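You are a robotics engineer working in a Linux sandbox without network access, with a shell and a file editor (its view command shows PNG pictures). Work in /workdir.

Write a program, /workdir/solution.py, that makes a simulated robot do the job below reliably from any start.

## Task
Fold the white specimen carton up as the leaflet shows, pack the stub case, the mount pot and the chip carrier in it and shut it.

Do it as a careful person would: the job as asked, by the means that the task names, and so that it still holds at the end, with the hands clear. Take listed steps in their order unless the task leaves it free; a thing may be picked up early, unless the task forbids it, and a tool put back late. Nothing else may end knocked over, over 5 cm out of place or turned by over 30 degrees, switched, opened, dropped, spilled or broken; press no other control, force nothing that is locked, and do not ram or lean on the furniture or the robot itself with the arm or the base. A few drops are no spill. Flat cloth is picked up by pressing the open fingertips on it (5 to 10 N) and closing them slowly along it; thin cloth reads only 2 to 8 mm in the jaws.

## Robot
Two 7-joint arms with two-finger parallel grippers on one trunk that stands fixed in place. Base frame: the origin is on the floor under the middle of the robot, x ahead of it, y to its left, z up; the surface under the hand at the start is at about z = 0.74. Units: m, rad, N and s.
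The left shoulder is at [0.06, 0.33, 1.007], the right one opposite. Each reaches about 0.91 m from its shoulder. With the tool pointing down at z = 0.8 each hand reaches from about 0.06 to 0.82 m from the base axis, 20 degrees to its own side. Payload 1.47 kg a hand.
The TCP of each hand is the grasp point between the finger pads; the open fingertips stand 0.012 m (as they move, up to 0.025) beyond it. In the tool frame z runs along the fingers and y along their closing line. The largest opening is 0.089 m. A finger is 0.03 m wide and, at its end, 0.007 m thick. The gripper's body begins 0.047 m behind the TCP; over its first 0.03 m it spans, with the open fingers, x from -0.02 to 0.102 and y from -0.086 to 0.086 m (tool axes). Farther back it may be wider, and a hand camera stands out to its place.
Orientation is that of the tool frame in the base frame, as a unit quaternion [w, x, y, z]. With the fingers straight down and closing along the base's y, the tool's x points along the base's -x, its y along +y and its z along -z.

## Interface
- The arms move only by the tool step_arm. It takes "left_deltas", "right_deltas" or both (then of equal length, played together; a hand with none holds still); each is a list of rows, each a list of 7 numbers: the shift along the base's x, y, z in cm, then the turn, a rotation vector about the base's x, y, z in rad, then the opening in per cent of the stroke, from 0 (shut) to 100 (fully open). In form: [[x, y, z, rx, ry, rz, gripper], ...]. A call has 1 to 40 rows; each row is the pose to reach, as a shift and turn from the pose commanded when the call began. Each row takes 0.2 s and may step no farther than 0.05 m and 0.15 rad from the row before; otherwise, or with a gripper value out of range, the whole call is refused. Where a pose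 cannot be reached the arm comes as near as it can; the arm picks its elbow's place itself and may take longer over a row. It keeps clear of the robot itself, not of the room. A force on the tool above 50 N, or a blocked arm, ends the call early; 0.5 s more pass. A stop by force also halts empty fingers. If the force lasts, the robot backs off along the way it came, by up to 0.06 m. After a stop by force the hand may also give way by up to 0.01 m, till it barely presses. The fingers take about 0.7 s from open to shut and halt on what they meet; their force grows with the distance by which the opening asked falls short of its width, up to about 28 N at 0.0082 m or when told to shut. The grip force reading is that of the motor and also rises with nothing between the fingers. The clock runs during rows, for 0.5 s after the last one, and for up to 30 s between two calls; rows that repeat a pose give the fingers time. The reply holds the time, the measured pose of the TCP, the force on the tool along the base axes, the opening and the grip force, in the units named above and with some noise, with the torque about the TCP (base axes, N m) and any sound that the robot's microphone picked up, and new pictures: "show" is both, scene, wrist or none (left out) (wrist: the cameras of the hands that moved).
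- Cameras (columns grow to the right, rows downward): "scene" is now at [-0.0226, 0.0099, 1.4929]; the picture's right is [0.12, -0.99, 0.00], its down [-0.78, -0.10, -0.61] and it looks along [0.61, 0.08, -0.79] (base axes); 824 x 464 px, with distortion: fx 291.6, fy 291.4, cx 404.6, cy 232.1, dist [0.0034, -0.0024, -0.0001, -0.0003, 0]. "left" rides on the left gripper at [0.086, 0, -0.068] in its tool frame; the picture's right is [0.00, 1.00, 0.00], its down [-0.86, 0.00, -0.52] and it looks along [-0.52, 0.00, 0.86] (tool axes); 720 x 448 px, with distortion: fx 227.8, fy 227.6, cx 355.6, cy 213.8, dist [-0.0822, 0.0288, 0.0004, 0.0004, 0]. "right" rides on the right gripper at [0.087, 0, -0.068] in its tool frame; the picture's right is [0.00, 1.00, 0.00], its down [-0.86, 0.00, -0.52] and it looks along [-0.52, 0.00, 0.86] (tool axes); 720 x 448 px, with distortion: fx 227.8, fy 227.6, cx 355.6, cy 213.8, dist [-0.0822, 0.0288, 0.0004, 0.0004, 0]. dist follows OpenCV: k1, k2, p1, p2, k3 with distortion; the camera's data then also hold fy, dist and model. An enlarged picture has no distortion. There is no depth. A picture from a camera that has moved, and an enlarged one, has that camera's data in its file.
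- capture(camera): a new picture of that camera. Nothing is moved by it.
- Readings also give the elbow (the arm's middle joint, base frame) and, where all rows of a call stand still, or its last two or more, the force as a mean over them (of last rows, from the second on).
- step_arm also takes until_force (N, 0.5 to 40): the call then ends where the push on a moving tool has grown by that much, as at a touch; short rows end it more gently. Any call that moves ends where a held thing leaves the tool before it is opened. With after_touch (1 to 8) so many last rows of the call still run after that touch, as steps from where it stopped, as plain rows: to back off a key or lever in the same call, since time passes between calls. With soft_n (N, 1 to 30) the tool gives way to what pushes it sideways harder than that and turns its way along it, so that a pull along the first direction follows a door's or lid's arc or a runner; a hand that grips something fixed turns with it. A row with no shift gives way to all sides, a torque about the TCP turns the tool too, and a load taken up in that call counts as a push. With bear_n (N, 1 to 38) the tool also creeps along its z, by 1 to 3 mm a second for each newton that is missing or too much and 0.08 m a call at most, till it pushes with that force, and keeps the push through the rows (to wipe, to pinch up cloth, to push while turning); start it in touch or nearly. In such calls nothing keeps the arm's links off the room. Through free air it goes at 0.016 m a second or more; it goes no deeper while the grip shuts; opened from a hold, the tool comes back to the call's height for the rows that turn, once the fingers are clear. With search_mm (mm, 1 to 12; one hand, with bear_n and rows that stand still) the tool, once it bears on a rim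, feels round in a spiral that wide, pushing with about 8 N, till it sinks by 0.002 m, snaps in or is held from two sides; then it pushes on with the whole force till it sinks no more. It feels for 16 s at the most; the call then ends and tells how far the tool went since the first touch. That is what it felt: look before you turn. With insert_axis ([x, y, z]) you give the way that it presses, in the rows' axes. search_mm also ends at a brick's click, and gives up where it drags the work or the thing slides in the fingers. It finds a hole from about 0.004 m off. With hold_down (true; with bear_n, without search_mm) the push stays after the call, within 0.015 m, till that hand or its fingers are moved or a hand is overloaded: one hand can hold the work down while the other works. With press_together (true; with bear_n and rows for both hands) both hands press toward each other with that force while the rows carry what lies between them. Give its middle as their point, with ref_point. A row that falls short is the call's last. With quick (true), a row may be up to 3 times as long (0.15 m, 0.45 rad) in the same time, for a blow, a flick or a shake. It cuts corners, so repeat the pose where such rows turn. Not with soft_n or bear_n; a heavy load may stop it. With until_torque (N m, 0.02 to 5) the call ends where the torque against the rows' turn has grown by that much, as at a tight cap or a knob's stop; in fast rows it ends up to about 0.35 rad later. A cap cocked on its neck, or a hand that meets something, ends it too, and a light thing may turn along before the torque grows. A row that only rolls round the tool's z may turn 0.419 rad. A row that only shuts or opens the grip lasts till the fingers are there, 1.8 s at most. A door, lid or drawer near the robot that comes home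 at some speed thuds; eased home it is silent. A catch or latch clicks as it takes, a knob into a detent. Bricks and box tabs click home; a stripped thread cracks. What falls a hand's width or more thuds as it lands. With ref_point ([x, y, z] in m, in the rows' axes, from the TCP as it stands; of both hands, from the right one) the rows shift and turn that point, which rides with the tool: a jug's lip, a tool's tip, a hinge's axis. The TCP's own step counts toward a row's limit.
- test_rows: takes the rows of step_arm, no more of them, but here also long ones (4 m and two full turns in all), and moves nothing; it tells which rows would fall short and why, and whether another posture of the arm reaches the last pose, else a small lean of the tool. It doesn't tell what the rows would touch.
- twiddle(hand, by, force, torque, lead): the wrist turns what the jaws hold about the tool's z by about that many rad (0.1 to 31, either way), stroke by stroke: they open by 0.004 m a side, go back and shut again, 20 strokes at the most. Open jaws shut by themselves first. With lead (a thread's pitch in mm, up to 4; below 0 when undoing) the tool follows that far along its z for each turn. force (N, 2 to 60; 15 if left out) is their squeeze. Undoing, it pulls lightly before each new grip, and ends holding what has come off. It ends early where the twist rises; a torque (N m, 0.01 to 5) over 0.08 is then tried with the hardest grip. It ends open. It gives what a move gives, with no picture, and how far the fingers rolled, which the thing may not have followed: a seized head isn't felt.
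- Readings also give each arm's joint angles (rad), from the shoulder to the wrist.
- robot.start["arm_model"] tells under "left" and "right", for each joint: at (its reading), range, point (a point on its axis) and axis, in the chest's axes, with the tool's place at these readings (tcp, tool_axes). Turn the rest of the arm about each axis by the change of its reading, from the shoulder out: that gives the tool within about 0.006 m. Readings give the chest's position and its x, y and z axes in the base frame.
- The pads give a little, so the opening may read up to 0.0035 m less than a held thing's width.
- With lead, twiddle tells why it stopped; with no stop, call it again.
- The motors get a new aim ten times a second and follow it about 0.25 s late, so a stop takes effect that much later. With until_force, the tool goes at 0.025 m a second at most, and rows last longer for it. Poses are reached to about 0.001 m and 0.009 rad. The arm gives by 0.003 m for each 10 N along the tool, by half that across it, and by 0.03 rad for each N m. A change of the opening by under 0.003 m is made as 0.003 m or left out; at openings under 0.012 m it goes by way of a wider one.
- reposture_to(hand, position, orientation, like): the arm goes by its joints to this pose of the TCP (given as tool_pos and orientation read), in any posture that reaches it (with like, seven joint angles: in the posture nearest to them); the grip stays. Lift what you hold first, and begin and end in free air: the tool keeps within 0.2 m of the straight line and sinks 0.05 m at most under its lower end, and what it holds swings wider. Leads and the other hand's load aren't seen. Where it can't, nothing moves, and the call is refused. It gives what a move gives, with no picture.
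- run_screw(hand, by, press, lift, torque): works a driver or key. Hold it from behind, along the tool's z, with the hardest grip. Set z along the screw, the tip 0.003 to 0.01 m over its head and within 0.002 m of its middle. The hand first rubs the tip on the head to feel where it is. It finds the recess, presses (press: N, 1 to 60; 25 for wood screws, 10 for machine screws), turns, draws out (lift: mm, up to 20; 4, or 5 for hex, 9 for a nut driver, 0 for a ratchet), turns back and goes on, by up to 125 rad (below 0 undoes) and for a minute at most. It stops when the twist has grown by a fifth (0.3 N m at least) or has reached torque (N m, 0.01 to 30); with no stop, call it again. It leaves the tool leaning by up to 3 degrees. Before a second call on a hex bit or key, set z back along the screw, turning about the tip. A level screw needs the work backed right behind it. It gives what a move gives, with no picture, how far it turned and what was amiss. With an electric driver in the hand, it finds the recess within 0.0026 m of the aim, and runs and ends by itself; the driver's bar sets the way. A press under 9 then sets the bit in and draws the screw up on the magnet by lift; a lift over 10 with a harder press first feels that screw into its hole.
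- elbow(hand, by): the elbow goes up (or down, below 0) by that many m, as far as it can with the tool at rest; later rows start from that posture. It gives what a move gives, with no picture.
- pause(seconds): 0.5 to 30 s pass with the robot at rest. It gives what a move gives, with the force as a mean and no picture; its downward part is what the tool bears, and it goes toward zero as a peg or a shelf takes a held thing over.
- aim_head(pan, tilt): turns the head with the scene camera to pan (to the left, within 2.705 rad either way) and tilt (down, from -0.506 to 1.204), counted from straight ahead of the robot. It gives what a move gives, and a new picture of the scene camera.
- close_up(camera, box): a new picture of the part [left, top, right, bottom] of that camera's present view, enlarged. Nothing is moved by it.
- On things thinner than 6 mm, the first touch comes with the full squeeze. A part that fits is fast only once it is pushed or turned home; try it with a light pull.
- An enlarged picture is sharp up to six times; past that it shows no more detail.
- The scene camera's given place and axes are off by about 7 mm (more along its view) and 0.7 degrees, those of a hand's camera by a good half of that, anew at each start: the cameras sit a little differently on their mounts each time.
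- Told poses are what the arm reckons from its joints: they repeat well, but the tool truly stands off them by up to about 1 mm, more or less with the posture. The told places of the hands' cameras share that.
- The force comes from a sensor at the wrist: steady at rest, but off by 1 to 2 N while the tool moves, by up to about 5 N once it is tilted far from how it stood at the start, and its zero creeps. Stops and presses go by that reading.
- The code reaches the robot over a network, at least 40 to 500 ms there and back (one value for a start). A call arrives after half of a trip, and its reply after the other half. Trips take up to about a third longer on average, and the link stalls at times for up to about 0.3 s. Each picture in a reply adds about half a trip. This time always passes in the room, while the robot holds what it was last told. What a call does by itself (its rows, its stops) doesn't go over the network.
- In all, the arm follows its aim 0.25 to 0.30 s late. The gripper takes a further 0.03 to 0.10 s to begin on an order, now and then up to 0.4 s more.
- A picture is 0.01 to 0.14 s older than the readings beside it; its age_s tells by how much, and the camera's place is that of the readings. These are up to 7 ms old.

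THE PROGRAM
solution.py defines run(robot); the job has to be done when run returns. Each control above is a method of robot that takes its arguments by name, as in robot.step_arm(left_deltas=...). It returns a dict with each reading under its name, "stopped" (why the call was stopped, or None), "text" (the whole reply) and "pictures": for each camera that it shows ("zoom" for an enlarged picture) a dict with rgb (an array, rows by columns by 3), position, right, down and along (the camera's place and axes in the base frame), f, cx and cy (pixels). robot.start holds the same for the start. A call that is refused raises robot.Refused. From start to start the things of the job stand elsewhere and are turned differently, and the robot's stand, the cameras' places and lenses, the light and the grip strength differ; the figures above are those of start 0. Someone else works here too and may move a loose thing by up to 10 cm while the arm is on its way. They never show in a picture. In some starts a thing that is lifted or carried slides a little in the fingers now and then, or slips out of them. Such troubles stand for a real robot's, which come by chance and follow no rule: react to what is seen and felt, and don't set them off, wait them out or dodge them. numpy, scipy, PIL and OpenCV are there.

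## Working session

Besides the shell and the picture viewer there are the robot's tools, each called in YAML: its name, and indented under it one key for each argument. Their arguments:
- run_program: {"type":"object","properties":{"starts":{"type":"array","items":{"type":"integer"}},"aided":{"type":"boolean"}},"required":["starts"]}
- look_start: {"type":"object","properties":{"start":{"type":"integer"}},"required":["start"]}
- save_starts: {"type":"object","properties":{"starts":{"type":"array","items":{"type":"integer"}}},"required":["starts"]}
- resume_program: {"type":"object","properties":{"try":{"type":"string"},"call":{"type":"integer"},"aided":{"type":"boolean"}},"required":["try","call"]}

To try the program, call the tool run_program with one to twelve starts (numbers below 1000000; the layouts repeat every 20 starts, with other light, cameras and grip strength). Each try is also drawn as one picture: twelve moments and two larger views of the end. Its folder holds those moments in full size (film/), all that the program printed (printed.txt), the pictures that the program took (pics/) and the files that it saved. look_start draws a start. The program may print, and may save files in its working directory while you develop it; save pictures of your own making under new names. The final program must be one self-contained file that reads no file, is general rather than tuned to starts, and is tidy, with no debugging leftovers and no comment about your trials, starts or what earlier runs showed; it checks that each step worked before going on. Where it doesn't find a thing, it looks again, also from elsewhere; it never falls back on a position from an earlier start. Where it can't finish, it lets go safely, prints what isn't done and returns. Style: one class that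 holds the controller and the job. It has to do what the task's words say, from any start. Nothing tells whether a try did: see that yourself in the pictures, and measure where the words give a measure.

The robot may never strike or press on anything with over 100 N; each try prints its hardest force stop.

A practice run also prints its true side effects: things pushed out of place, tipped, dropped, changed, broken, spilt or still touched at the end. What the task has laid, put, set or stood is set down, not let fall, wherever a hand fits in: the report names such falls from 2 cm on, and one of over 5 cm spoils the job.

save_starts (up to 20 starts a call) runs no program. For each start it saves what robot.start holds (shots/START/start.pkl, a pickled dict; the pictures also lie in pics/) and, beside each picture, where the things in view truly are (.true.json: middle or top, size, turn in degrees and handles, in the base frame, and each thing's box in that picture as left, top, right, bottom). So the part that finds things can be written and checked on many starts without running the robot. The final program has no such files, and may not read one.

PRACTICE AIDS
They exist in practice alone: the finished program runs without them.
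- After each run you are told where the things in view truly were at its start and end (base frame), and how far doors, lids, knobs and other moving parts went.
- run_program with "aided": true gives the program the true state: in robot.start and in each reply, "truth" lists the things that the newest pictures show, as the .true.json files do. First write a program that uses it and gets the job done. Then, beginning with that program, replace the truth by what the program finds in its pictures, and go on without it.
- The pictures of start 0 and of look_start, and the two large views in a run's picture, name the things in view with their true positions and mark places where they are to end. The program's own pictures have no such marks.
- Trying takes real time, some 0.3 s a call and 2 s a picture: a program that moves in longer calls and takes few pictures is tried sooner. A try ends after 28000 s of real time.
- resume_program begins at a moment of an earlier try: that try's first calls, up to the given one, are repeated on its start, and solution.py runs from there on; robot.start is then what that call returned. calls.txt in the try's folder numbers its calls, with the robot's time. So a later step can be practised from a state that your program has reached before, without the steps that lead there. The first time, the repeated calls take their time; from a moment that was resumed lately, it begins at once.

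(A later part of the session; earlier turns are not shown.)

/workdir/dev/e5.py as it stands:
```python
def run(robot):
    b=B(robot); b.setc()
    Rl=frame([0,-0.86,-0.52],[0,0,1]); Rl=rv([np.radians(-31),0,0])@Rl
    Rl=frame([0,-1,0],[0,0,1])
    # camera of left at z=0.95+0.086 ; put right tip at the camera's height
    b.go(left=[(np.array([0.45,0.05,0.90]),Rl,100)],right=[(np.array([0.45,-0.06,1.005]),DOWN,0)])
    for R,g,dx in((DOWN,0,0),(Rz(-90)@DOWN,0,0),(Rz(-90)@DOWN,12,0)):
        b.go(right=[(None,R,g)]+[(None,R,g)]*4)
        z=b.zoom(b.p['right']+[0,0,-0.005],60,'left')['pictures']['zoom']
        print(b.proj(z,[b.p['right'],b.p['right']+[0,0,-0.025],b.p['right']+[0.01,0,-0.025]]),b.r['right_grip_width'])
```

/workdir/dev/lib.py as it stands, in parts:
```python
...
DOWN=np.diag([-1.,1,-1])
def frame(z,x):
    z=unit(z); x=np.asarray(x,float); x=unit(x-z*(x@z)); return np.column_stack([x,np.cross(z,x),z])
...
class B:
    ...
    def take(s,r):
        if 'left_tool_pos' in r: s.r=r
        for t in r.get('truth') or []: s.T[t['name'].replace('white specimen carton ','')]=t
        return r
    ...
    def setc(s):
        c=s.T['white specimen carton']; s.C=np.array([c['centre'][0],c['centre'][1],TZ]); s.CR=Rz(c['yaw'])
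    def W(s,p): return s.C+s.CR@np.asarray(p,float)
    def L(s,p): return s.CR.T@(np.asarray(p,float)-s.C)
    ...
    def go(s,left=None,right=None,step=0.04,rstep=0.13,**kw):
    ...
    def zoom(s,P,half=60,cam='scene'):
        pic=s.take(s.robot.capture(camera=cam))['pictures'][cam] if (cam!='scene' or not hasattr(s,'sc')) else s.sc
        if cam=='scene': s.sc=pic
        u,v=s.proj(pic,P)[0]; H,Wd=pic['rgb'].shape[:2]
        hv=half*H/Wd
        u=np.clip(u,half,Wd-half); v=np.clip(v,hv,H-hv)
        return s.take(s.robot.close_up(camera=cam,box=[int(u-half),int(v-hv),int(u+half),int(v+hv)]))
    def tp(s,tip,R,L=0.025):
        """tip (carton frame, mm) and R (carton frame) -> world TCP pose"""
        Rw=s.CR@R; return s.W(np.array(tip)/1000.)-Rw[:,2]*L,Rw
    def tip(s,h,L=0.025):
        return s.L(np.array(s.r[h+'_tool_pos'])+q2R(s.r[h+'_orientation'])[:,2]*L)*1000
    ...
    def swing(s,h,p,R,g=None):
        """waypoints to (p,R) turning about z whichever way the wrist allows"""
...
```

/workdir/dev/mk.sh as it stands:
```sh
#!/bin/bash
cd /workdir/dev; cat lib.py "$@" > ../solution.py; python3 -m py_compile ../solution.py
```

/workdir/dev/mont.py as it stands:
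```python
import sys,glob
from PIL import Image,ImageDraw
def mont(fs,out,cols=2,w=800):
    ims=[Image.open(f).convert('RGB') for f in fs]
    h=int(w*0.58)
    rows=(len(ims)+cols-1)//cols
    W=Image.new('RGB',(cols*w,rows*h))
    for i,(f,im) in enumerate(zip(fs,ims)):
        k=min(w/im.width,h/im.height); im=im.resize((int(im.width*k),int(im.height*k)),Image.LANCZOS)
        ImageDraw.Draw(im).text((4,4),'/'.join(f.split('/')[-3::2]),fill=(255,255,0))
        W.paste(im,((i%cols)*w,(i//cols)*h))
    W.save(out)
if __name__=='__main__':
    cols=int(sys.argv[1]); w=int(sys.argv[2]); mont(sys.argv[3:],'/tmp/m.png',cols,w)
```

run_program:
  starts: [0]

```text
start 0: the program crashed; ended at 0 s after 0 calls; force stops 0; side effects: none; picture: runs/013_start0/film.png
truly, at the start (base frame, m): white specimen carton middle [0.503, -0.01, 0.741], turned 0.0 degrees; stub case middle [0.767, 0.145, 0.75], turned -102.0 degrees; white specimen carton inside top [0.503, -0.008, 0.743], turned 0.0 degrees; mount pot middle [0.737, -0.027, 0.75], turned -111.0 degrees; chip carrier middle [0.727, -0.148, 0.749], turned 54.0 degrees; white specimen carton inner wall middle [0.503, -0.17, 0.741], turned to 0.0 degrees (shut 90.0, open 0.0); white specimen carton wall top middle [0.503, -0.143, 0.741], turned to 0.0 degrees (shut 90.0, open 0.0); white specimen carton front wall middle [0.503, -0.116, 0.741], turned to -0.0 degrees (shut 90.0, open 0.0); white specimen carton left front ear middle [0.398, -0.117, 0.741], turned to -0.0 degrees (shut 90.0, open 0.0); white specimen carton right front ear middle [0.609, -0.117, 0.741], turned to -0.0 degrees (shut 90.0, open 0.0); white specimen carton left side middle [0.397, -0.01, 0.741], turned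 to -0.0 degrees (shut 90.0, open 0.0); white specimen carton right side middle [0.609, -0.01, 0.741], turned to -0.0 degrees (shut 90.0, open 0.0); white specimen carton left lid wing middle [0.407, 0.199, 0.741], turned to 0.0 degrees (shut 90.0, open 0.0); white specimen carton lid middle [0.503, 0.196, 0.741], turned to 0.0 degrees (shut 90.0, open 0.0); white specimen carton left back ear middle [0.398, 0.095, 0.741], turned to 0.0 degrees (shut 90.0, open 0.0); white specimen carton lid flap middle [0.503, 0.292, 0.741], turned to -0.0 degrees (shut 90.0, open 0.0)
truly, at the end (base frame, m): white specimen carton middle [0.503, -0.01, 0.741], turned 0.0 degrees; stub case middle [0.767, 0.145, 0.75], turned -102.0 degrees; white specimen carton inside top [0.503, -0.008, 0.743], turned 0.0 degrees; mount pot middle [0.737, -0.027, 0.75], turned -111.0 degrees; chip carrier middle [0.727, -0.148, 0.749], turned 54.0 degrees; white specimen carton inner wall middle [0.503, -0.17, 0.741], turned to 0.0 degrees (shut 90.0, open 0.0); white specimen carton wall top middle [0.503, -0.143, 0.741], turned to 0.0 degrees (shut 90.0, open 0.0); white specimen carton front wall middle [0.503, -0.116, 0.741], turned to -0.0 degrees (shut 90.0, open 0.0); white specimen carton left front ear middle [0.398, -0.117, 0.741], turned to -0.0 degrees (shut 90.0, open 0.0); white specimen carton right front ear middle [0.609, -0.117, 0.741], turned to -0.0 degrees (shut 90.0, open 0.0); white specimen carton left side middle [0.397, -0.01, 0.741], turned to -0.0 degrees (shut 90.0, open 0.0); white specimen carton right side middle [0.609, -0.01, 0.741], turned to -0.0 degrees (shut 90.0, open 0.0); white specimen carton left lid wing middle [0.407, 0.199, 0.741], turned to 0.0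 degrees (shut 90.0, open 0.0); white specimen carton lid middle [0.503, 0.196, 0.741], turned to 0.0 degrees (shut 90.0, open 0.0); white specimen carton left back ear middle [0.398, 0.095, 0.741], turned to 0.0 degrees (shut 90.0, open 0.0); white specimen carton lid flap middle [0.503, 0.292, 0.741], turned to -0.0 degrees (shut 90.0, open 0.0)
truly, parts that move: white specimen carton inner wall turns from 90 (shut) to 0 (open) degrees: 0 at the start, 0 to 0 on the way, 0 at the end; white specimen carton wall top turns from 90 (shut) to 0 (open) degrees: 0 at the start, 0 to 0 on the way, 0 at the end; white specimen carton front wall turns from 90 (shut) to 0 (open) degrees: -0 at the start, -0 to -0 on the way, -0 at the end; white specimen carton left front ear turns from 90 (shut) to 0 (open) degrees: -0 at the start, -0 to -0 on the way, -0 at the end; white specimen carton right front ear turns from 90 (shut) to 0 (open) degrees: -0 at the start, -0 to -0 on the way, -0 at the end; white specimen carton left side turns from 90 (shut) to 0 (open) degrees: -0 at the start, -0 to -0 on the way, -0 at the end; white specimen carton right side turns from 90 (shut) to 0 (open) degrees: -0 at the start, -0 to -0 on the way, -0 at the end; white specimen carton left lid wing turns from 90 (shut) to 0 (open) degrees: 0 at the start, 0 to 0 on the way, 0 at the end
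Traceback (most recent call last):
  File "solution.py", line 136, in run
    b=B(robot); b.setc()
                ~~~~~~^^
  File "solution.py", line 58, in setc
    c=s.T['white specimen carton']; s.C=np.array([c['centre'][0],c['centre'][1],TZ]); s.CR=Rz(c['yaw'])
      ~~~^^^^^^^^^^^^^^^^^^^^^^^^^
KeyError: 'white specimen carton'
```

```bash
cd /workdir; d=$(ls -d runs/* | tail -1); python3 dev/mont.py 2 720 $d/pics/*zoom.png
```

```text
Traceback (most recent call last):
  File "/workdir/dev/mont.py", line 14, in <module>
    cols=int(sys.argv[1]); w=int(sys.argv[2]); mont(sys.argv[3:],'/tmp/m.png',cols,w)
                                               ~~~~^^^^^^^^^^^^^^^^^^^^^^^^^^^^^^^^^^
  File "/workdir/dev/mont.py", line 4, in mont
    ims=[Image.open(f).convert('RGB') for f in fs]
         ~~~~~~~~~~^^^
FileNotFoundError: [Errno 2] No such file or directory: 'runs/013_start0/pics/*zoom.png'
```

View /tmp/m.png

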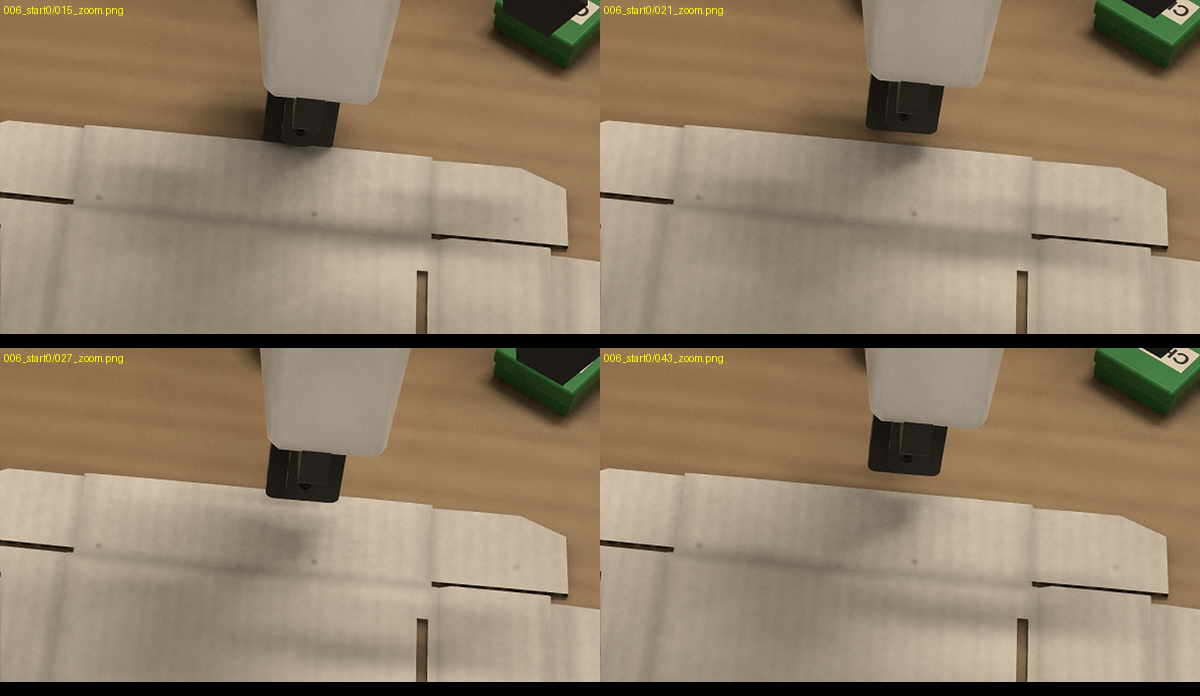

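```bash
cd /workdir/dev; cat >> e5.py <<'EOF'
    b.go(left=[(np.array([0.42,0.15,0.95]),DOWN,0)],right=[(np.array([0.55,-0.12,0.95]),None,0)])
    RL=frame([0,0,-1],[-1,0,0])
    R=frame([0,0,-1],[0,-1,0])
    b.go(left=b.swing("left",*b.tp([-55,20,100],RL),0)+[b.tp([-55,20,10],RL)],right=b.swing("right",*b.tp([150,-20,100],R),0))
    b.go(left=[b.tp([-55,20,-5],RL)],until_force=3)
    b.go(left=[(None,None)]*3,bear_n=25,hold_down=True)
    P=lambda p:b.tp([p[0]+6,p[1],p[2]],R)
    def sh(t): print('  ',t,(b.tip('right')-[6,0,0]).round(1),np.array(b.r['right_ft_force']),end=' '); b.a('rs')
    Y=0
    b.go(right=[P([138,Y,8])])
    b.go(right=[P([138,Y,-5])],until_force=2); sh('table'); z0=b.tip('right')[2]
    x0=b.L(b.T['white specimen carton']['centre'])[0]*1000+130.5
    b.go(right=[P([138,Y,z0-1.5]),P([x0,Y,z0-1.5])],step=0.003); sh('edge')
    b.go(right=[P([x0-9.5,Y,z0-3])],step=0.002); sh('pre')
    for th in (10,20,30,40,50,60):
        a=np.radians(th)
        b.go(right=[P([x0-9.5+max(0,th-30)*0.1-49*(1-np.cos(a)),Y,z0-3+48*np.sin(a)])],step=0.003); sh(th)
    for x in (92,82,74,66,58,50):
        b.go(right=[P([x,Y,38])],step=0.01); sh('push')
        b.go(right=[P([122,Y,38])],step=0.02); sh('     free')
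    b.take(robot.pause(seconds=20)); b.a('rs')
    b.go(left=[b.tp([-55,20,80],RL)]); b.a()
EOF
./mk.sh e5.py
```

```text
(no output)
```

run_program:
  starts: [0]
  aided: true

```text
start 0: the program ran to its end; ended at 91 s after 38 calls; force stops 0; side effects: none; picture: runs/014_start0/film.png
truly, at the start (base frame, m): white specimen carton middle [0.503, -0.01, 0.741], turned 0.0 degrees; stub case middle [0.767, 0.145, 0.75], turned -102.0 degrees; white specimen carton inside top [0.503, -0.008, 0.743], turned 0.0 degrees; mount pot middle [0.737, -0.027, 0.75], turned -111.0 degrees; chip carrier middle [0.727, -0.148, 0.749], turned 54.0 degrees; white specimen carton inner wall middle [0.503, -0.17, 0.741], turned to 0.0 degrees (shut 90.0, open 0.0); white specimen carton wall top middle [0.503, -0.143, 0.741], turned to 0.0 degrees (shut 90.0, open 0.0); white specimen carton front wall middle [0.503, -0.116, 0.741], turned to -0.0 degrees (shut 90.0, open 0.0); white specimen carton left front ear middle [0.398, -0.117, 0.741], turned to -0.0 degrees (shut 90.0, open 0.0); white specimen carton right front ear middle [0.609, -0.117, 0.741], turned to -0.0 degrees (shut 90.0, open 0.0); white specimen carton left side middle [0.397, -0.01, 0.741], turned to -0.0 degrees (shut 90.0, open 0.0); white specimen carton right side middle [0.609, -0.01, 0.741], turned to -0.0 degrees (shut 90.0, open 0.0); white specimen carton left lid wing middle [0.407, 0.199, 0.741], turned to 0.0 degrees (shut 90.0, open 0.0); white specimen carton lid middle [0.503, 0.196, 0.741], turned to 0.0 degrees (shut 90.0, open 0.0); white specimen carton left back ear middle [0.398, 0.095, 0.741], turned to 0.0 degrees (shut 90.0, open 0.0); white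 specimen carton lid flap middle [0.503, 0.292, 0.741], turned to -0.0 degrees (shut 90.0, open 0.0)
truly, at the end (base frame, m): white specimen carton middle [0.505, -0.014, 0.742], turned -1.0 degrees; stub case middle [0.767, 0.145, 0.75], turned -102.0 degrees; white specimen carton inside top [0.505, -0.012, 0.743], turned -1.0 degrees; mount pot middle [0.737, -0.027, 0.75], turned -111.0 degrees; chip carrier middle [0.727, -0.148, 0.749], turned 54.0 degrees; white specimen carton right side middle [0.607, -0.015, 0.754], turned to 31.6 degrees (shut 90.0, open 0.0); white specimen carton left side middle [0.4, -0.012, 0.742], turned to 0.0 degrees (shut 90.0, open 0.0); white specimen carton right back ear middle [0.609, 0.09, 0.754], turned to 0.0 degrees (shut 90.0, open 0.0); white specimen carton right front ear middle [0.606, -0.123, 0.754], turned to 0.0 degrees (shut 90.0, open 0.0); white specimen carton left back ear middle [0.401, 0.093, 0.742], turned to 0.0 degrees (shut 90.0, open 0.0); white specimen carton back wall middle [0.507, 0.092, 0.742], turned to 0.0 degrees (shut 90.0, open 0.0); white specimen carton left front ear middle [0.398, -0.12, 0.742], turned to 0.0 degrees (shut 90.0, open 0.0); white specimen carton front wall middle [0.504, -0.12, 0.742], turned to 0.0 degrees (shut 90.0, open 0.0); white specimen carton wall top middle [0.503, -0.147, 0.742], turned to -0.0 degrees (shut 90.0, open 0.0); white specimen carton left lid wing middle [0.413, 0.197, 0.742], turned to 0.0 degrees (shut 90.0, open 0.0); white specimen carton lid middle [0.508, 0.192, 0.742], turned to -0.0 degrees (shut 90.0, open 0.0)
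truly, parts that move: white specimen carton inner wall turns from 90 (shut) to 0 (open) degrees: 0 at the start, 0 to 0 on the way, -0 at the end; white specimen carton wall top turns from 90 (shut) to 0 (open) degrees: 0 at the start, 0 to 0 on the way, -0 at the end; white specimen carton front wall turns from 90 (shut) to 0 (open) degrees: -0 at the start, -0 to -0 on the way, 0 at the end; white specimen carton left front ear turns from 90 (shut) to 0 (open) degrees: -0 at the start, -0 to -0 on the way, 0 at the end; white specimen carton right front ear turns from 90 (shut) to 0 (open) degrees: -0 at the start, -0 to -0 on the way, 0 at the end; white specimen carton left side turns from 90 (shut) to 0 (open) degrees: -0 at the start, -0 to -0 on the way, 0 at the end; white specimen carton right side turns from 90 (shut) to 0 (open) degrees: -0 at the start, -0 to 67.7 on the way, 31.6 at the end; white specimen carton left lid wing turns from 90 (shut) to 0 (open) degrees: 0 at the start, 0 to 0 on the way, 0 at the end
[[363.8158 214.4336]
 [362.4344 461.3239]
 [283.1238 460.9145]] 0.0
[[363.8158 214.4336]
 [362.4344 461.3239]
 [283.1238 460.9145]] 0.0
[[363.8158 214.4336]
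 [362.4344 461.3239]
 [283.1238 460.9145]] 0.0109
   table [137.4  -0.9   0.1] [ 0.  -0.1 -0.2] | [ 2. -1.  1.] 0.0 0 rs=0
   edge [133.8   0.4   0.4] [1.5 0.  2.6] | [ 2. -2.  1.] 0.0 0 rs=0
   pre [130.5  -1.7   0.3] [12.1  1.6  1.1] | [ 2. -2.  1.] 0.0 0 rs=-0
   10 [129.8  -2.2   6.8] [11.7  1.2 -0.8] | [ 1. -3.  1.] 0.0 0 rs=7.8
   20 [127.8  -3.   14.1] [11.4 -0.1 -1.3] | [ 1. -3.  1.] -1.0 0 rs=16.9
   30 [123.9  -3.3  23.1] [11.5 -0.2  0.8] | [ 1. -3.  1.] -1.0 0 rs=28.7
   40 [119.2  -3.1  30. ] [ 9.6 -1.7  2.1] | [ 1. -3.  1.] -1.0 0 rs=38.9
   50 [113.7  -2.9  36.5] [ 8.1 -2.2  3.2] | [ 1. -3.  1.] -1.0 0 rs=48.7
   60 [106.7  -2.5  41.4] [ 7.  -1.3  3.7] | [ 1. -3.  1.] -1.0 0 rs=57.7
  off right 0.0096 []
   push [98.9 -2.3 44.7] [ 7.5 -2.4  8.5] | [ 1. -3.  1.] -1.0 0 rs=67.7
        free [122.1  -0.4  38.1] [-0.3 -0.1 -0.1] | [ 1. -3.  1.] -1.0 0 rs=31.6
   push [82.8  0.3 37.8] [ 0.  -0.4  0. ] | [ 1. -3.  1.] -1.0 0 rs=31.6
        free [122.6   1.1  37.6] [-0.3 -0.2 -0.1] | [ 1. -4.  1.] -1.0 0 rs=31.6
   push [74.5  1.2 37.7] [ 0.  -0.3  0.1] | [ 1. -4.  1.] -1.0 0 rs=31.6
        free [123.3   0.3  38.1] [ 0.  -0.7  0. ] | [ 2. -4.  1.] -1.0 0 rs=31.6
   push [66.7 -0.  37.8] [ 0.1 -0.5 -0.1] | [ 2. -4.  1.] -1.0 0 rs=31.6
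        free [122.5   0.9  37.1] [ 0.  -0.1 -0.1] | [ 2. -4.  1.] -1.0 0 rs=31.6
   push [58.3  0.6 37.5] [ 0.2 -0.1 -0.1] | [ 2. -4.  1.] -1.0 0 rs=31.6
        free [122.8   1.   37.8] [-0.1 -0.2 -0.3] | [ 2. -4.  1.] -1.0 0 rs=31.6
   push [50.6  1.2 39.1] [ 0.  -0.5 -0.1] | [ 2. -4.  1.] -1.0 0 rs=31.6
        free [122.8   1.4  38.5] [-0.2 -0.3 -0.1] | [ 2. -4.  1.] -1.0 0 rs=31.6
| [ 3. -5.  1.] -1.0 0 rs=31.6
  off left 0.0137 []
| [ 2. -4.  2.] -1.0 0 iw=-0 wt=-0 fw=0 lfe=0 rfe=0 ls=0 rs=31.6 llw=0 lid=-0 lbe=0 lf=-0 bw=0 rbe=0 rlw=0
```

```bash
cd /workdir; d=$(ls -d runs/* | tail -1); python3 dev/mont.py 3 560 $d/pics/*zoom.png
```

```text
(no output)
```

View /tmp/m.png

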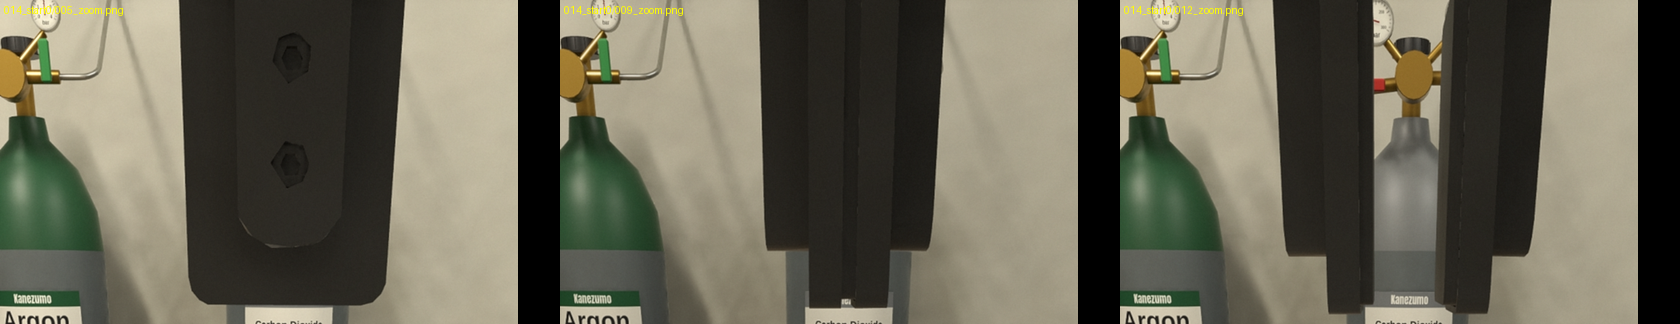

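```bash
cd /workdir/dev
tail -14 ../runs/014_start0/calls.txt | tr '\n' ';'
cat > e6.py <<'EOF'
def run(robot):
    b=B(robot); b.setc()
    R=frame([0,0,-1],[0,-1,0])
    P=lambda p:b.tp([p[0]+6,p[1],p[2]],R)
    def sh(t): print('  ',t,(b.tip('right')-[6,0,0]).round(1),np.array(b.r['right_ft_force']),end=' '); b.a('rs')
    Y=0
    b.go(right=[P([130,Y,38]),P([130,Y,16])]); sh('low')
    for x,z in ((118,22),(108,32),(95,36),(82,36)):
        b.go(right=[P([x,Y,z])],step=0.005); sh('arc')
    for x,z in ((80,32),(72,30),(64,28),(56,22),(50,16),(45,12)):
        b.go(right=[P([82,Y,30]),P([x,Y,z])],step=0.01); sh('push')
        b.go(right=[P([82,Y,30]),P([115,Y,30])],step=0.02); sh('     free')
    b.take(robot.pause(seconds=20)); b.a('rs')
    b.take(robot.pause(seconds=20)); b.a('rs')
EOF
./mk.sh e6.py
```

```text
25 47.1 s step_arm;26 48.4 s step_arm;27 50.9 s step_arm;28 52.4 s step_arm;29 54.3 s step_arm;30 56.0 s step_arm;31 58.1 s step_arm;32 59.8 s step_arm;33 62.1 s step_arm;34 64.0 s step_arm;35 67.3 s step_arm;36 69.0 s step_arm;37 89.8 s pause;38 91.2 s step_arm;
```

resume_program:
  try: "014_start0"
  call: 26
  aided: true

```text
start 0: the program ran to its end; ended at 121 s after 19 calls; force stops 0; side effects: post box is still touched; picture: runs/015_start0/film.png
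truly, at the start (base frame, m): white specimen carton middle [0.503, -0.01, 0.741], turned 0.0 degrees; stub case middle [0.767, 0.145, 0.75], turned -102.0 degrees; white specimen carton inside top [0.503, -0.008, 0.743], turned 0.0 degrees; mount pot middle [0.737, -0.027, 0.75], turned -111.0 degrees; chip carrier middle [0.727, -0.148, 0.749], turned 54.0 degrees; white specimen carton inner wall middle [0.503, -0.17, 0.741], turned to 0.0 degrees (shut 90.0, open 0.0); white specimen carton wall top middle [0.503, -0.143, 0.741], turned to 0.0 degrees (shut 90.0, open 0.0); white specimen carton front wall middle [0.503, -0.116, 0.741], turned to -0.0 degrees (shut 90.0, open 0.0); white specimen carton left front ear middle [0.398, -0.117, 0.741], turned to -0.0 degrees (shut 90.0, open 0.0); white specimen carton right front ear middle [0.609, -0.117, 0.741], turned to -0.0 degrees (shut 90.0, open 0.0); white specimen carton left side middle [0.397, -0.01, 0.741], turned to -0.0 degrees (shut 90.0, open 0.0); white specimen carton right side middle [0.609, -0.01, 0.741], turned to -0.0 degrees (shut 90.0, open 0.0); white specimen carton left lid wing middle [0.407, 0.199, 0.741], turned to 0.0 degrees (shut 90.0, open 0.0); white specimen carton lid middle [0.503, 0.196, 0.741], turned to 0.0 degrees (shut 90.0, open 0.0); white specimen carton left back ear middle [0.398, 0.095, 0.741], turned to 0.0 degrees (shut 90.0, open 0.0); white specimen carton lid flap middle [0.503, 0.292, 0.741], turned to -0.0 degrees (shut 90.0, open 0.0)
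truly, at the end (base frame, m): white specimen carton middle [0.506, -0.015, 0.741], turned -1.0 degrees; stub case middle [0.767, 0.145, 0.75], turned -102.0 degrees; white specimen carton inside top [0.506, -0.014, 0.743], turned -1.0 degrees; mount pot middle [0.737, -0.027, 0.75], turned -111.0 degrees; chip carrier middle [0.727, -0.148, 0.749], turned 54.0 degrees; white specimen carton right side middle [0.592, -0.017, 0.765], turned to 78.9 degrees (shut 90.0, open 0.0); white specimen carton left side middle [0.4, -0.013, 0.742], turned to 0.0 degrees (shut 90.0, open 0.0); white specimen carton left back ear middle [0.402, 0.092, 0.742], turned to 0.1 degrees (shut 90.0, open 0.0); white specimen carton back wall middle [0.508, 0.09, 0.742], turned to 0.1 degrees (shut 90.0, open 0.0); white specimen carton right back ear middle [0.596, 0.088, 0.764], turned to -5.8 degrees (shut 90.0, open 0.0); white specimen carton right front ear middle [0.592, -0.124, 0.765], turned to -5.8 degrees (shut 90.0, open 0.0); white specimen carton front wall middle [0.504, -0.121, 0.742], turned to 0.1 degrees (shut 90.0, open 0.0); white specimen carton left front ear middle [0.398, -0.121, 0.742], turned to 0.0 degrees (shut 90.0, open 0.0); white specimen carton wall top middle [0.503, -0.149, 0.742], turned to -0.0 degrees (shut 90.0, open 0.0); white specimen carton inner wall middle [0.502, -0.176, 0.742], turned to -0.0 degrees (shut 90.0, open 0.0); white specimen carton left lid wing middle [0.414, 0.196, 0.742], turned to 0.0 degrees (shut 90.0, open 0.0)
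truly, parts that move: white specimen carton inner wall turns from 90 (shut) to 0 (open) degrees: 0 at the start, 0 to 0 on the way, -0 at the end; white specimen carton wall top turns from 90 (shut) to 0 (open) degrees: 0 at the start, 0 to 0 on the way, -0 at the end; white specimen carton front wall turns from 90 (shut) to 0 (open) degrees: -0 at the start, -0 to 0.1 on the way, 0.1 at the end; white specimen carton left front ear turns from 90 (shut) to 0 (open) degrees: -0 at the start, -0 to -0 on the way, 0 at the end; white specimen carton right front ear turns from 90 (shut) to 0 (open) degrees: -0 at the start, -14.8 to -0 on the way, -5.8 at the end; white specimen carton left side turns from 90 (shut) to 0 (open) degrees: -0 at the start, -0 to -0 on the way, 0 at the end; white specimen carton right side turns from 90 (shut) to 0 (open) degrees: -0 at the start, -0 to 142.7 on the way, 78.9 at the end; white specimen carton left lid wing turns from 90 (shut) to 0 (open) degrees: 0 at the start, 0 to 0 on the way, 0 at the end
   low [131.    0.8  16.2] [1.5 0.1 0.8] | [0. 0. 1.] -1.0 0 rs=28.7
   arc [123.8   0.2  26.9] [8.2 1.2 5.2] | [0. 0. 1.] -1.0 0 rs=44.2
   arc [112.6   0.3  35.6] [6.1 0.5 4.3] | [ 0. -1.  1.] -1.0 0 rs=61.1
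   arc [99.5  0.2 40.8] [ 5.2 -0.9  6.7] | [ 0. -1.  1.] -1.0 0 rs=78.2
   arc [85.6  0.1 41.8] [ 2.7 -2.5  8.4] | [ 0. -1.  1.] -1.0 0 rs=94.8
  off right 0.0103 []
   push [84.2  0.4 41.5] [ 1.6 -3.7 14.1] | [ 0. -1.  1.] -1.0 0 rs=96.6
        free [117.3   0.5  32.5] [3.3 0.1 4. ] | [ 0. -1.  1.] -1.0 0 rs=54.6
  off right 0.0106 []
   push [75.5 -0.  40.1] [-1.5 -5.9 16. ] | [ 0. -1.  1.] -1.0 0 rs=107.4
        free [117.2   0.5  32.4] [ 3.3 -0.2  4.2] | [ 0. -1.  1.] -1.0 0 rs=54.3
   push [64.3  0.4 35.3] [-4.4 -5.8 13.3] | [ 0. -1.  1.] -1.0 0 rs=121.7
        free [117.4   0.8  32.5] [ 3.2 -0.8  4.7] | [ 1. -1.  1.] -1.0 0 rs=54.5
   push [58.2  1.7 26.2] [ 2.4 -0.7  6.7] | [ 1. -1.  1.] 0.0 0 rs=135.9
        free [114.8   0.6  29.1] [-0.1 -0.2 -0.1] | [ 1. -1.  1.] -1.0 0 rs=69.6
  off right 0.0104 []
   push [59.3 -0.5 21.4] [13.3  1.   4.8] | [ 1. -1.  1.] -1.0 0 rs=140.1
        free [114.7   0.9  29.7] [ 0.  -0.2 -0.3] | [ 1. -1.  1.] -1.0 0 rs=75
  off right 0.0144 []
   push [57.8 -1.  19.6] [18.1  1.   7. ] | [ 0. -1.  1.] -1.0 0 rs=142.7
        free [114.7   1.1  29. ] [ 0.  -0.1  0.1] | [ 0. -1.  1.] -1.0 0 rs=79
| [ 1. -2.  1.] -1.0 0 rs=78.9
| [ 2. -2.  1.] -1.0 0 rs=78.9
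```

```bash
cd /workdir/dev
python3 -c "import mujoco" ; python3 -c "import matplotlib; print('mpl')"; python3 -c "import numba"; which gcc g++ cc
cat > e7.py <<'EOF'
def run(robot):
    b=B(robot); b.setc()
    R=frame([0,0,-1],[0,-1,0])
    def sh(t): print('  ',t,(b.tip('right')).round(1),np.array(b.r['right_ft_force']),end=' '); b.a('rs','rfe')
    def E(e,r=38,z=25):
        a=np.radians(e); d=np.array([-np.sin(a),-np.cos(a)]); n=np.array([np.cos(a),-np.sin(a)])
        sup=max(abs(n[0])*6+abs(n[1])*15,abs(n[0])*13+abs(n[1])*8)+1.5
        p=np.array([88,-78])+d*r+n*sup
        return b.tp([p[0],p[1],z],R)
    b.go(right=[b.tp([125,-60,30],R),b.tp([125,-115,25],R)])
    e0=0
    for e in (30,60,90,120,140,155,170,180):
        b.go(right=[E(x) for x in np.arange(e0,e+1,10)]+[E(e)],step=0.02); sh(e)
        e0=max(0,int(e*0.5-25))
        b.go(right=[E(x) for x in np.arange(e,e0-1,-10)],step=0.02); sh('    free')
    b.zoom(b.W([0.05,-0.07,0.02]),45)
EOF
./mk.sh e7.py
```

```text
Traceback (most recent call last):
  File "<string>", line 1, in <module>
    import matplotlib; print('mpl')
    ^^^^^^^^^^^^^^^^^
ModuleNotFoundError: No module named 'matplotlib'
Traceback (most recent call last):
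  File "<string>", line 1, in <module>
    import numba
ModuleNotFoundError: No module named 'numba'
which: no gcc in (/usr/local/sbin:/usr/local/bin:/usr/sbin:/usr/bin:/sbin:/bin)
which: no g++ in (/usr/local/sbin:/usr/local/bin:/usr/sbin:/usr/bin:/sbin:/bin)
which: no cc in (/usr/local/sbin:/usr/local/bin:/usr/sbin:/usr/bin:/sbin:/bin)
```

resume_program:
  try: "015_start0"
  call: 43
  aided: true

```text
start 0: the program ran to its end; ended at 129 s after 19 calls; force stops 0; side effects: post box is still touched; picture: runs/016_start0/film.png
truly, at the start (base frame, m): white specimen carton middle [0.503, -0.01, 0.741], turned 0.0 degrees; stub case middle [0.767, 0.145, 0.75], turned -102.0 degrees; white specimen carton inside top [0.503, -0.008, 0.743], turned 0.0 degrees; mount pot middle [0.737, -0.027, 0.75], turned -111.0 degrees; chip carrier middle [0.727, -0.148, 0.749], turned 54.0 degrees; white specimen carton inner wall middle [0.503, -0.17, 0.741], turned to 0.0 degrees (shut 90.0, open 0.0); white specimen carton wall top middle [0.503, -0.143, 0.741], turned to 0.0 degrees (shut 90.0, open 0.0); white specimen carton front wall middle [0.503, -0.116, 0.741], turned to -0.0 degrees (shut 90.0, open 0.0); white specimen carton left front ear middle [0.398, -0.117, 0.741], turned to -0.0 degrees (shut 90.0, open 0.0); white specimen carton right front ear middle [0.609, -0.117, 0.741], turned to -0.0 degrees (shut 90.0, open 0.0); white specimen carton left side middle [0.397, -0.01, 0.741], turned to -0.0 degrees (shut 90.0, open 0.0); white specimen carton right side middle [0.609, -0.01, 0.741], turned to -0.0 degrees (shut 90.0, open 0.0); white specimen carton left lid wing middle [0.407, 0.199, 0.741], turned to 0.0 degrees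 (shut 90.0, open 0.0); white specimen carton lid middle [0.503, 0.196, 0.741], turned to 0.0 degrees (shut 90.0, open 0.0); white specimen carton left back ear middle [0.398, 0.095, 0.741], turned to 0.0 degrees (shut 90.0, open 0.0); white specimen carton lid flap middle [0.503, 0.292, 0.741], turned to -0.0 degrees (shut 90.0, open 0.0)
truly, at the end (base frame, m): white specimen carton middle [0.505, -0.016, 0.741], turned -2.0 degrees; stub case middle [0.767, 0.145, 0.75], turned -102.0 degrees; white specimen carton inside top [0.505, -0.014, 0.743], turned -2.0 degrees; mount pot middle [0.737, -0.027, 0.75], turned -111.0 degrees; chip carrier middle [0.727, -0.148, 0.749], turned 54.0 degrees; white specimen carton right front ear middle [0.567, -0.094, 0.775], turned to 94.6 degrees (shut 90.0, open 0.0); white specimen carton left side middle [0.4, -0.013, 0.742], turned to 0.0 degrees (shut 90.0, open 0.0); white specimen carton front wall middle [0.502, -0.122, 0.742], turned to -0.0 degrees (shut 90.0, open 0.0); white specimen carton wall top middle [0.501, -0.149, 0.742], turned to 0.6 degrees (shut 90.0, open 0.0); white specimen carton inner wall middle [0.5, -0.176, 0.742], turned to 0.0 degrees (shut 90.0, open 0.0); white specimen carton left back ear middle [0.403, 0.092, 0.742], turned to 0.1 degrees (shut 90.0, open 0.0); white specimen carton back wall middle [0.508, 0.09, 0.741], turned to 0.0 degrees (shut 90.0, open 0.0); white specimen carton right side middle [0.596, -0.019, 0.764], turned to 67.2 degrees (shut 90.0, open 0.0); white specimen carton left front ear middle [0.397, -0.12, 0.742], turned to 0.0 degrees (shut 90.0, open 0.0); white specimen carton left lid wing middle [0.416, 0.196, 0.742], turned to 0.0 degrees (shut 90.0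, open 0.0); white specimen carton lid middle [0.511, 0.19, 0.742], turned to -0.0 degrees (shut 90.0, open 0.0)
truly, parts that move: white specimen carton inner wall turns from 90 (shut) to 0 (open) degrees: 0 at the start, 0 to 0 on the way, 0 at the end; white specimen carton wall top turns from 90 (shut) to 0 (open) degrees: 0 at the start, 0 to 0.6 on the way, 0.6 at the end; white specimen carton front wall turns from 90 (shut) to 0 (open) degrees: -0 at the start, -0.6 to 0.1 on the way, -0 at the end; white specimen carton left front ear turns from 90 (shut) to 0 (open) degrees: -0 at the start, -0 to -0 on the way, 0 at the end; white specimen carton right front ear turns from 90 (shut) to 0 (open) degrees: -0 at the start, -14.8 to 170.7 on the way, 94.6 at the end; white specimen carton left side turns from 90 (shut) to 0 (open) degrees: -0 at the start, -0 to -0 on the way, 0 at the end; white specimen carton right side turns from 90 (shut) to 0 (open) degrees: -0 at the start, -0 to 142.7 on the way, 67.2 at the end; white specimen carton left lid wing turns from 90 (shut) to 0 (open) degrees: 0 at the start, 0 to 0 on the way, 0 at the end
   30 [  84.7 -119.7   25.9] [ 1.2 -0.4 -0.9] | [ 0. -1.  1.] -1.0 0 rs=91.2 rfe=18.5
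       free [ 102.9 -115.4   26.1] [ 0.3 -0.4 -0.2] | [ 0. -1.  1.] -1.0 0 rs=79.4 rfe=4.9
   60 [  68.8 -116.4   26.8] [ 9.3 -3.6  0.3] | [-1. -1.  2.] -2.0 0 rs=93.7 rfe=39.7
       free [  96.8 -118.1   26.1] [ 0.2 -0.4  0.2] | [-1. -1.  1.] -2.0 0 rs=79.1 rfe=17.8
   90 [ 49.8 -94.3  26. ] [-0.2 -1.2  0.5] | [ 0. -2.  1.] -2.0 0 rs=88.7 rfe=93.9
       free [  90.6 -119.3   25.3] [ 0.2 -0.1  0.1] | [ 0. -2.  1.] -2.0 0 rs=79.1 rfe=47
   120 [ 46.6 -73.9  26. ] [-0.4 -0.5  0.1] | [ 0. -2.  1.] -2.0 0 rs=77.8 rfe=124.1
       free [  76.5 -117.5   25.9] [-0.1 -0.4  0.2] | [ 0. -2.  1.] -2.0 0 rs=75.2 rfe=64.4
   140 [ 51.2 -60.   26.3] [-0.1 -0.8  0.4] | [ 0. -2.  1.] -2.0 0 rs=73.2 rfe=140.3
       free [  69.9 -114.8   26.1] [ 0.1 -0.1 -0.2] | [ 0. -2.  1.] -2.0 0 rs=72.9 rfe=73.2
   155 [ 57.3 -50.8  25.7] [-0.2 -0.6  0.3] | [ 1. -2.  1.] -2.0 0 rs=71.4 rfe=151.5
       free [  66.7 -113.9   25.5] [ 0.1 -0.3 -0.1] | [ 1. -2.  1.] -2.0 0 rs=71.4 rfe=81.2
   170 [ 66.4 -43.   25.7] [-0.6 -0.4  0.2] | [ 1. -2.  1.] -2.0 0 rs=69.2 rfe=163.2
       free [  64.  -112.2   25.9] [ 0.  -0.3  0.1] | [ 1. -2.  1.] -2.0 0 rs=69.2 rfe=88.3
   180 [ 73.5 -39.2  25.7] [-0.2 -0.5  0.4] | [ 1. -2.  1.] -2.0 0 rs=67.2 rfe=170.7
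       free [  58.9 -107.4   25.6] [-0.1  0.   0.1] | [ 1. -2.  1.] -2.0 0 rs=67.2 rfe=94.7
```

```bash
cd /workdir/dev
cat > /tmp/r.py <<'EOF'
import json,cv2,numpy as np
def rect(f,xr,yr,k=3,z=0.743):
    c=json.load(open(f+'.json')); im=cv2.imread(f+'.png')
    Y,X=np.meshgrid(np.arange(yr[0]*k,yr[1]*k)/k,np.arange(xr[0]*k,xr[1]*k)/k)
    P=np.stack([X/1000+0.503,Y/1000-0.010,0*X+z],-1)-c['position']
    x=P@c['right']/(P@c['along']); y=P@c['down']/(P@c['along'])
    if 'dist' in c:
        k1,k2,p1,p2,_=c['dist']; r=x*x+y*y; g=1+k1*r+k2*r*r
        x,y=x*g+2*p1*x*y+p2*(r+2*x*x),y*g+p1*(r+2*y*y)+2*p2*x*y
    o=cv2.remap(im,(x*c['f']+c['cx']).astype('f4'),(y*c.get('fy',c['f'])+c['cy']).astype('f4'),cv2.INTER_CUBIC)
    for v in range(-200,340,20):
        if yr[0]<v<yr[1]: cv2.line(o,((v-yr[0])*k,0),((v-yr[0])*k,8),(0,0,255)); cv2.putText(o,str(v),((v-yr[0])*k-12,20),0,0.35,(0,0,255))
        if xr[0]<v<xr[1]: cv2.line(o,(0,(v-xr[0])*k),(8,(v-xr[0])*k),(0,0,255)); cv2.putText(o,str(v),(10,(v-xr[0])*k+4),0,0.35,(0,0,255))
    return o
for f,yr in(('/workdir/runs/004_start0/pics/001_right',(-200,145)),('/workdir/runs/004_start0/pics/003_left',(60,340))):
    o=rect(f,(-145,20),yr,4)
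    hsv=cv2.cvtColor(o,cv2.COLOR_BGR2HSV); m=((hsv[...,1]<70)&(hsv[...,2]>120)).astype('u1')
    cs,_=cv2.findContours(m,cv2.RETR_CCOMP,cv2.CHAIN_APPROX_NONE)
    for c in cs:
        if cv2.contourArea(c)>1200:
            a=cv2.approxPolyDP(c,2.5,True)[:,0]/4+[yr[0],-145]; print(' '.join('(%.1f,%.1f)'%(p[1],p[0]) for p in a)); print()
    cv2.imwrite('/tmp/r%d.png'%(yr[0]>0),o)
a=cv2.imread('/tmp/r0.png');b=cv2.imread('/tmp/r1.png')
cv2.imwrite('/tmp/m.png',cv2.resize(np.hstack([a,b]),None,fx=0.7,fy=0.7,interpolation=cv2.INTER_AREA))
EOF
python3 /tmp/r.py; grep -o '"axis": [^]]*]' ../shots/3/pics/000_scene.true.json | head -3
```

```text
(-77.8,-184.5) (-66.5,-184.8) (-62.8,-187.8) (-43.2,-188.0) (-33.2,-187.8) (-29.2,-185.0) (19.8,-185.5) (19.8,144.8) (-99.5,144.8) (-92.8,137.5) (-85.8,133.0) (-79.5,131.2) (-78.8,130.0) (-79.0,126.8) (-82.8,124.8) (-82.5,78.8) (-84.5,74.8) (-86.0,75.8) (-85.8,126.2) (-86.8,129.2) (-118.2,129.2) (-121.0,126.5) (-129.2,110.2) (-129.0,77.2) (-131.2,74.5) (-131.8,-1.5) (-132.8,-4.2) (-131.8,-8.5) (-132.2,-80.5) (-130.5,-83.2) (-130.8,-99.0) (-132.2,-100.8) (-143.5,-90.0) (-145.0,-89.8) (-142.0,-93.8) (-136.5,-98.2) (-136.2,-99.5) (-131.0,-102.8) (-131.0,-121.2) (-124.8,-133.8) (-120.5,-139.5) (-115.5,-140.5) (-89.0,-140.8) (-87.2,-139.2) (-86.2,-131.5) (-81.8,-133.8) (-79.0,-183.0)

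(-65.2,-77.2) (-64.0,-76.0) (-33.5,-76.0) (-29.8,-76.5) (-29.0,-78.8) (-30.0,-80.2) (-63.0,-80.0) (-65.0,-79.2)

(-137.2,60.0) (-120.2,60.0) (-120.0,62.2) (-119.8,60.0) (-100.2,60.0) (-100.0,62.2) (-99.8,60.0) (-80.2,60.0) (-80.0,62.2) (-79.8,60.0) (-60.2,60.0) (-60.0,62.2) (-59.8,60.0) (-40.2,60.0) (-40.0,62.2) (-39.8,60.0) (-20.2,60.0) (-20.0,62.2) (-19.8,60.0) (-0.2,60.0) (0.0,62.2) (0.2,60.0) (19.8,60.0) (19.8,329.8) (-64.5,329.5) (-69.8,315.0) (-76.2,290.8) (-82.5,288.2) (-82.8,282.8) (-91.0,278.8) (-123.8,266.8) (-123.2,183.0) (-114.2,164.8) (-107.0,154.0) (-98.2,144.2) (-90.2,139.0) (-83.5,137.8) (-82.8,134.0) (-86.0,133.0) (-87.2,131.0) (-86.8,83.8) (-88.5,80.0) (-89.8,81.0) (-89.5,134.5) (-90.5,135.8) (-118.5,136.0) (-124.5,135.0) (-133.5,118.0) (-135.5,108.8) (-143.8,114.5) (-145.0,117.0) (-145.0,113.8) (-141.2,111.5) (-142.8,108.2) (-140.0,108.5) (-139.5,109.2) (-140.8,109.5) (-140.0,110.8) (-137.5,108.2) (-137.2,106.8) (-136.2,108.5) (-135.0,107.2) (-135.5,88.8) (-134.8,84.8) (-135.5,83.0) (-134.8,82.0) (-137.8,77.5) (-136.8,75.0) (-137.8,71.5) (-137.0,69.2)

"axis": [0.54, -0.84, 0.0]
"axis": [0.84, 0.54, 0.0]
"axis": [0.84, 0.54, 0.0]
```

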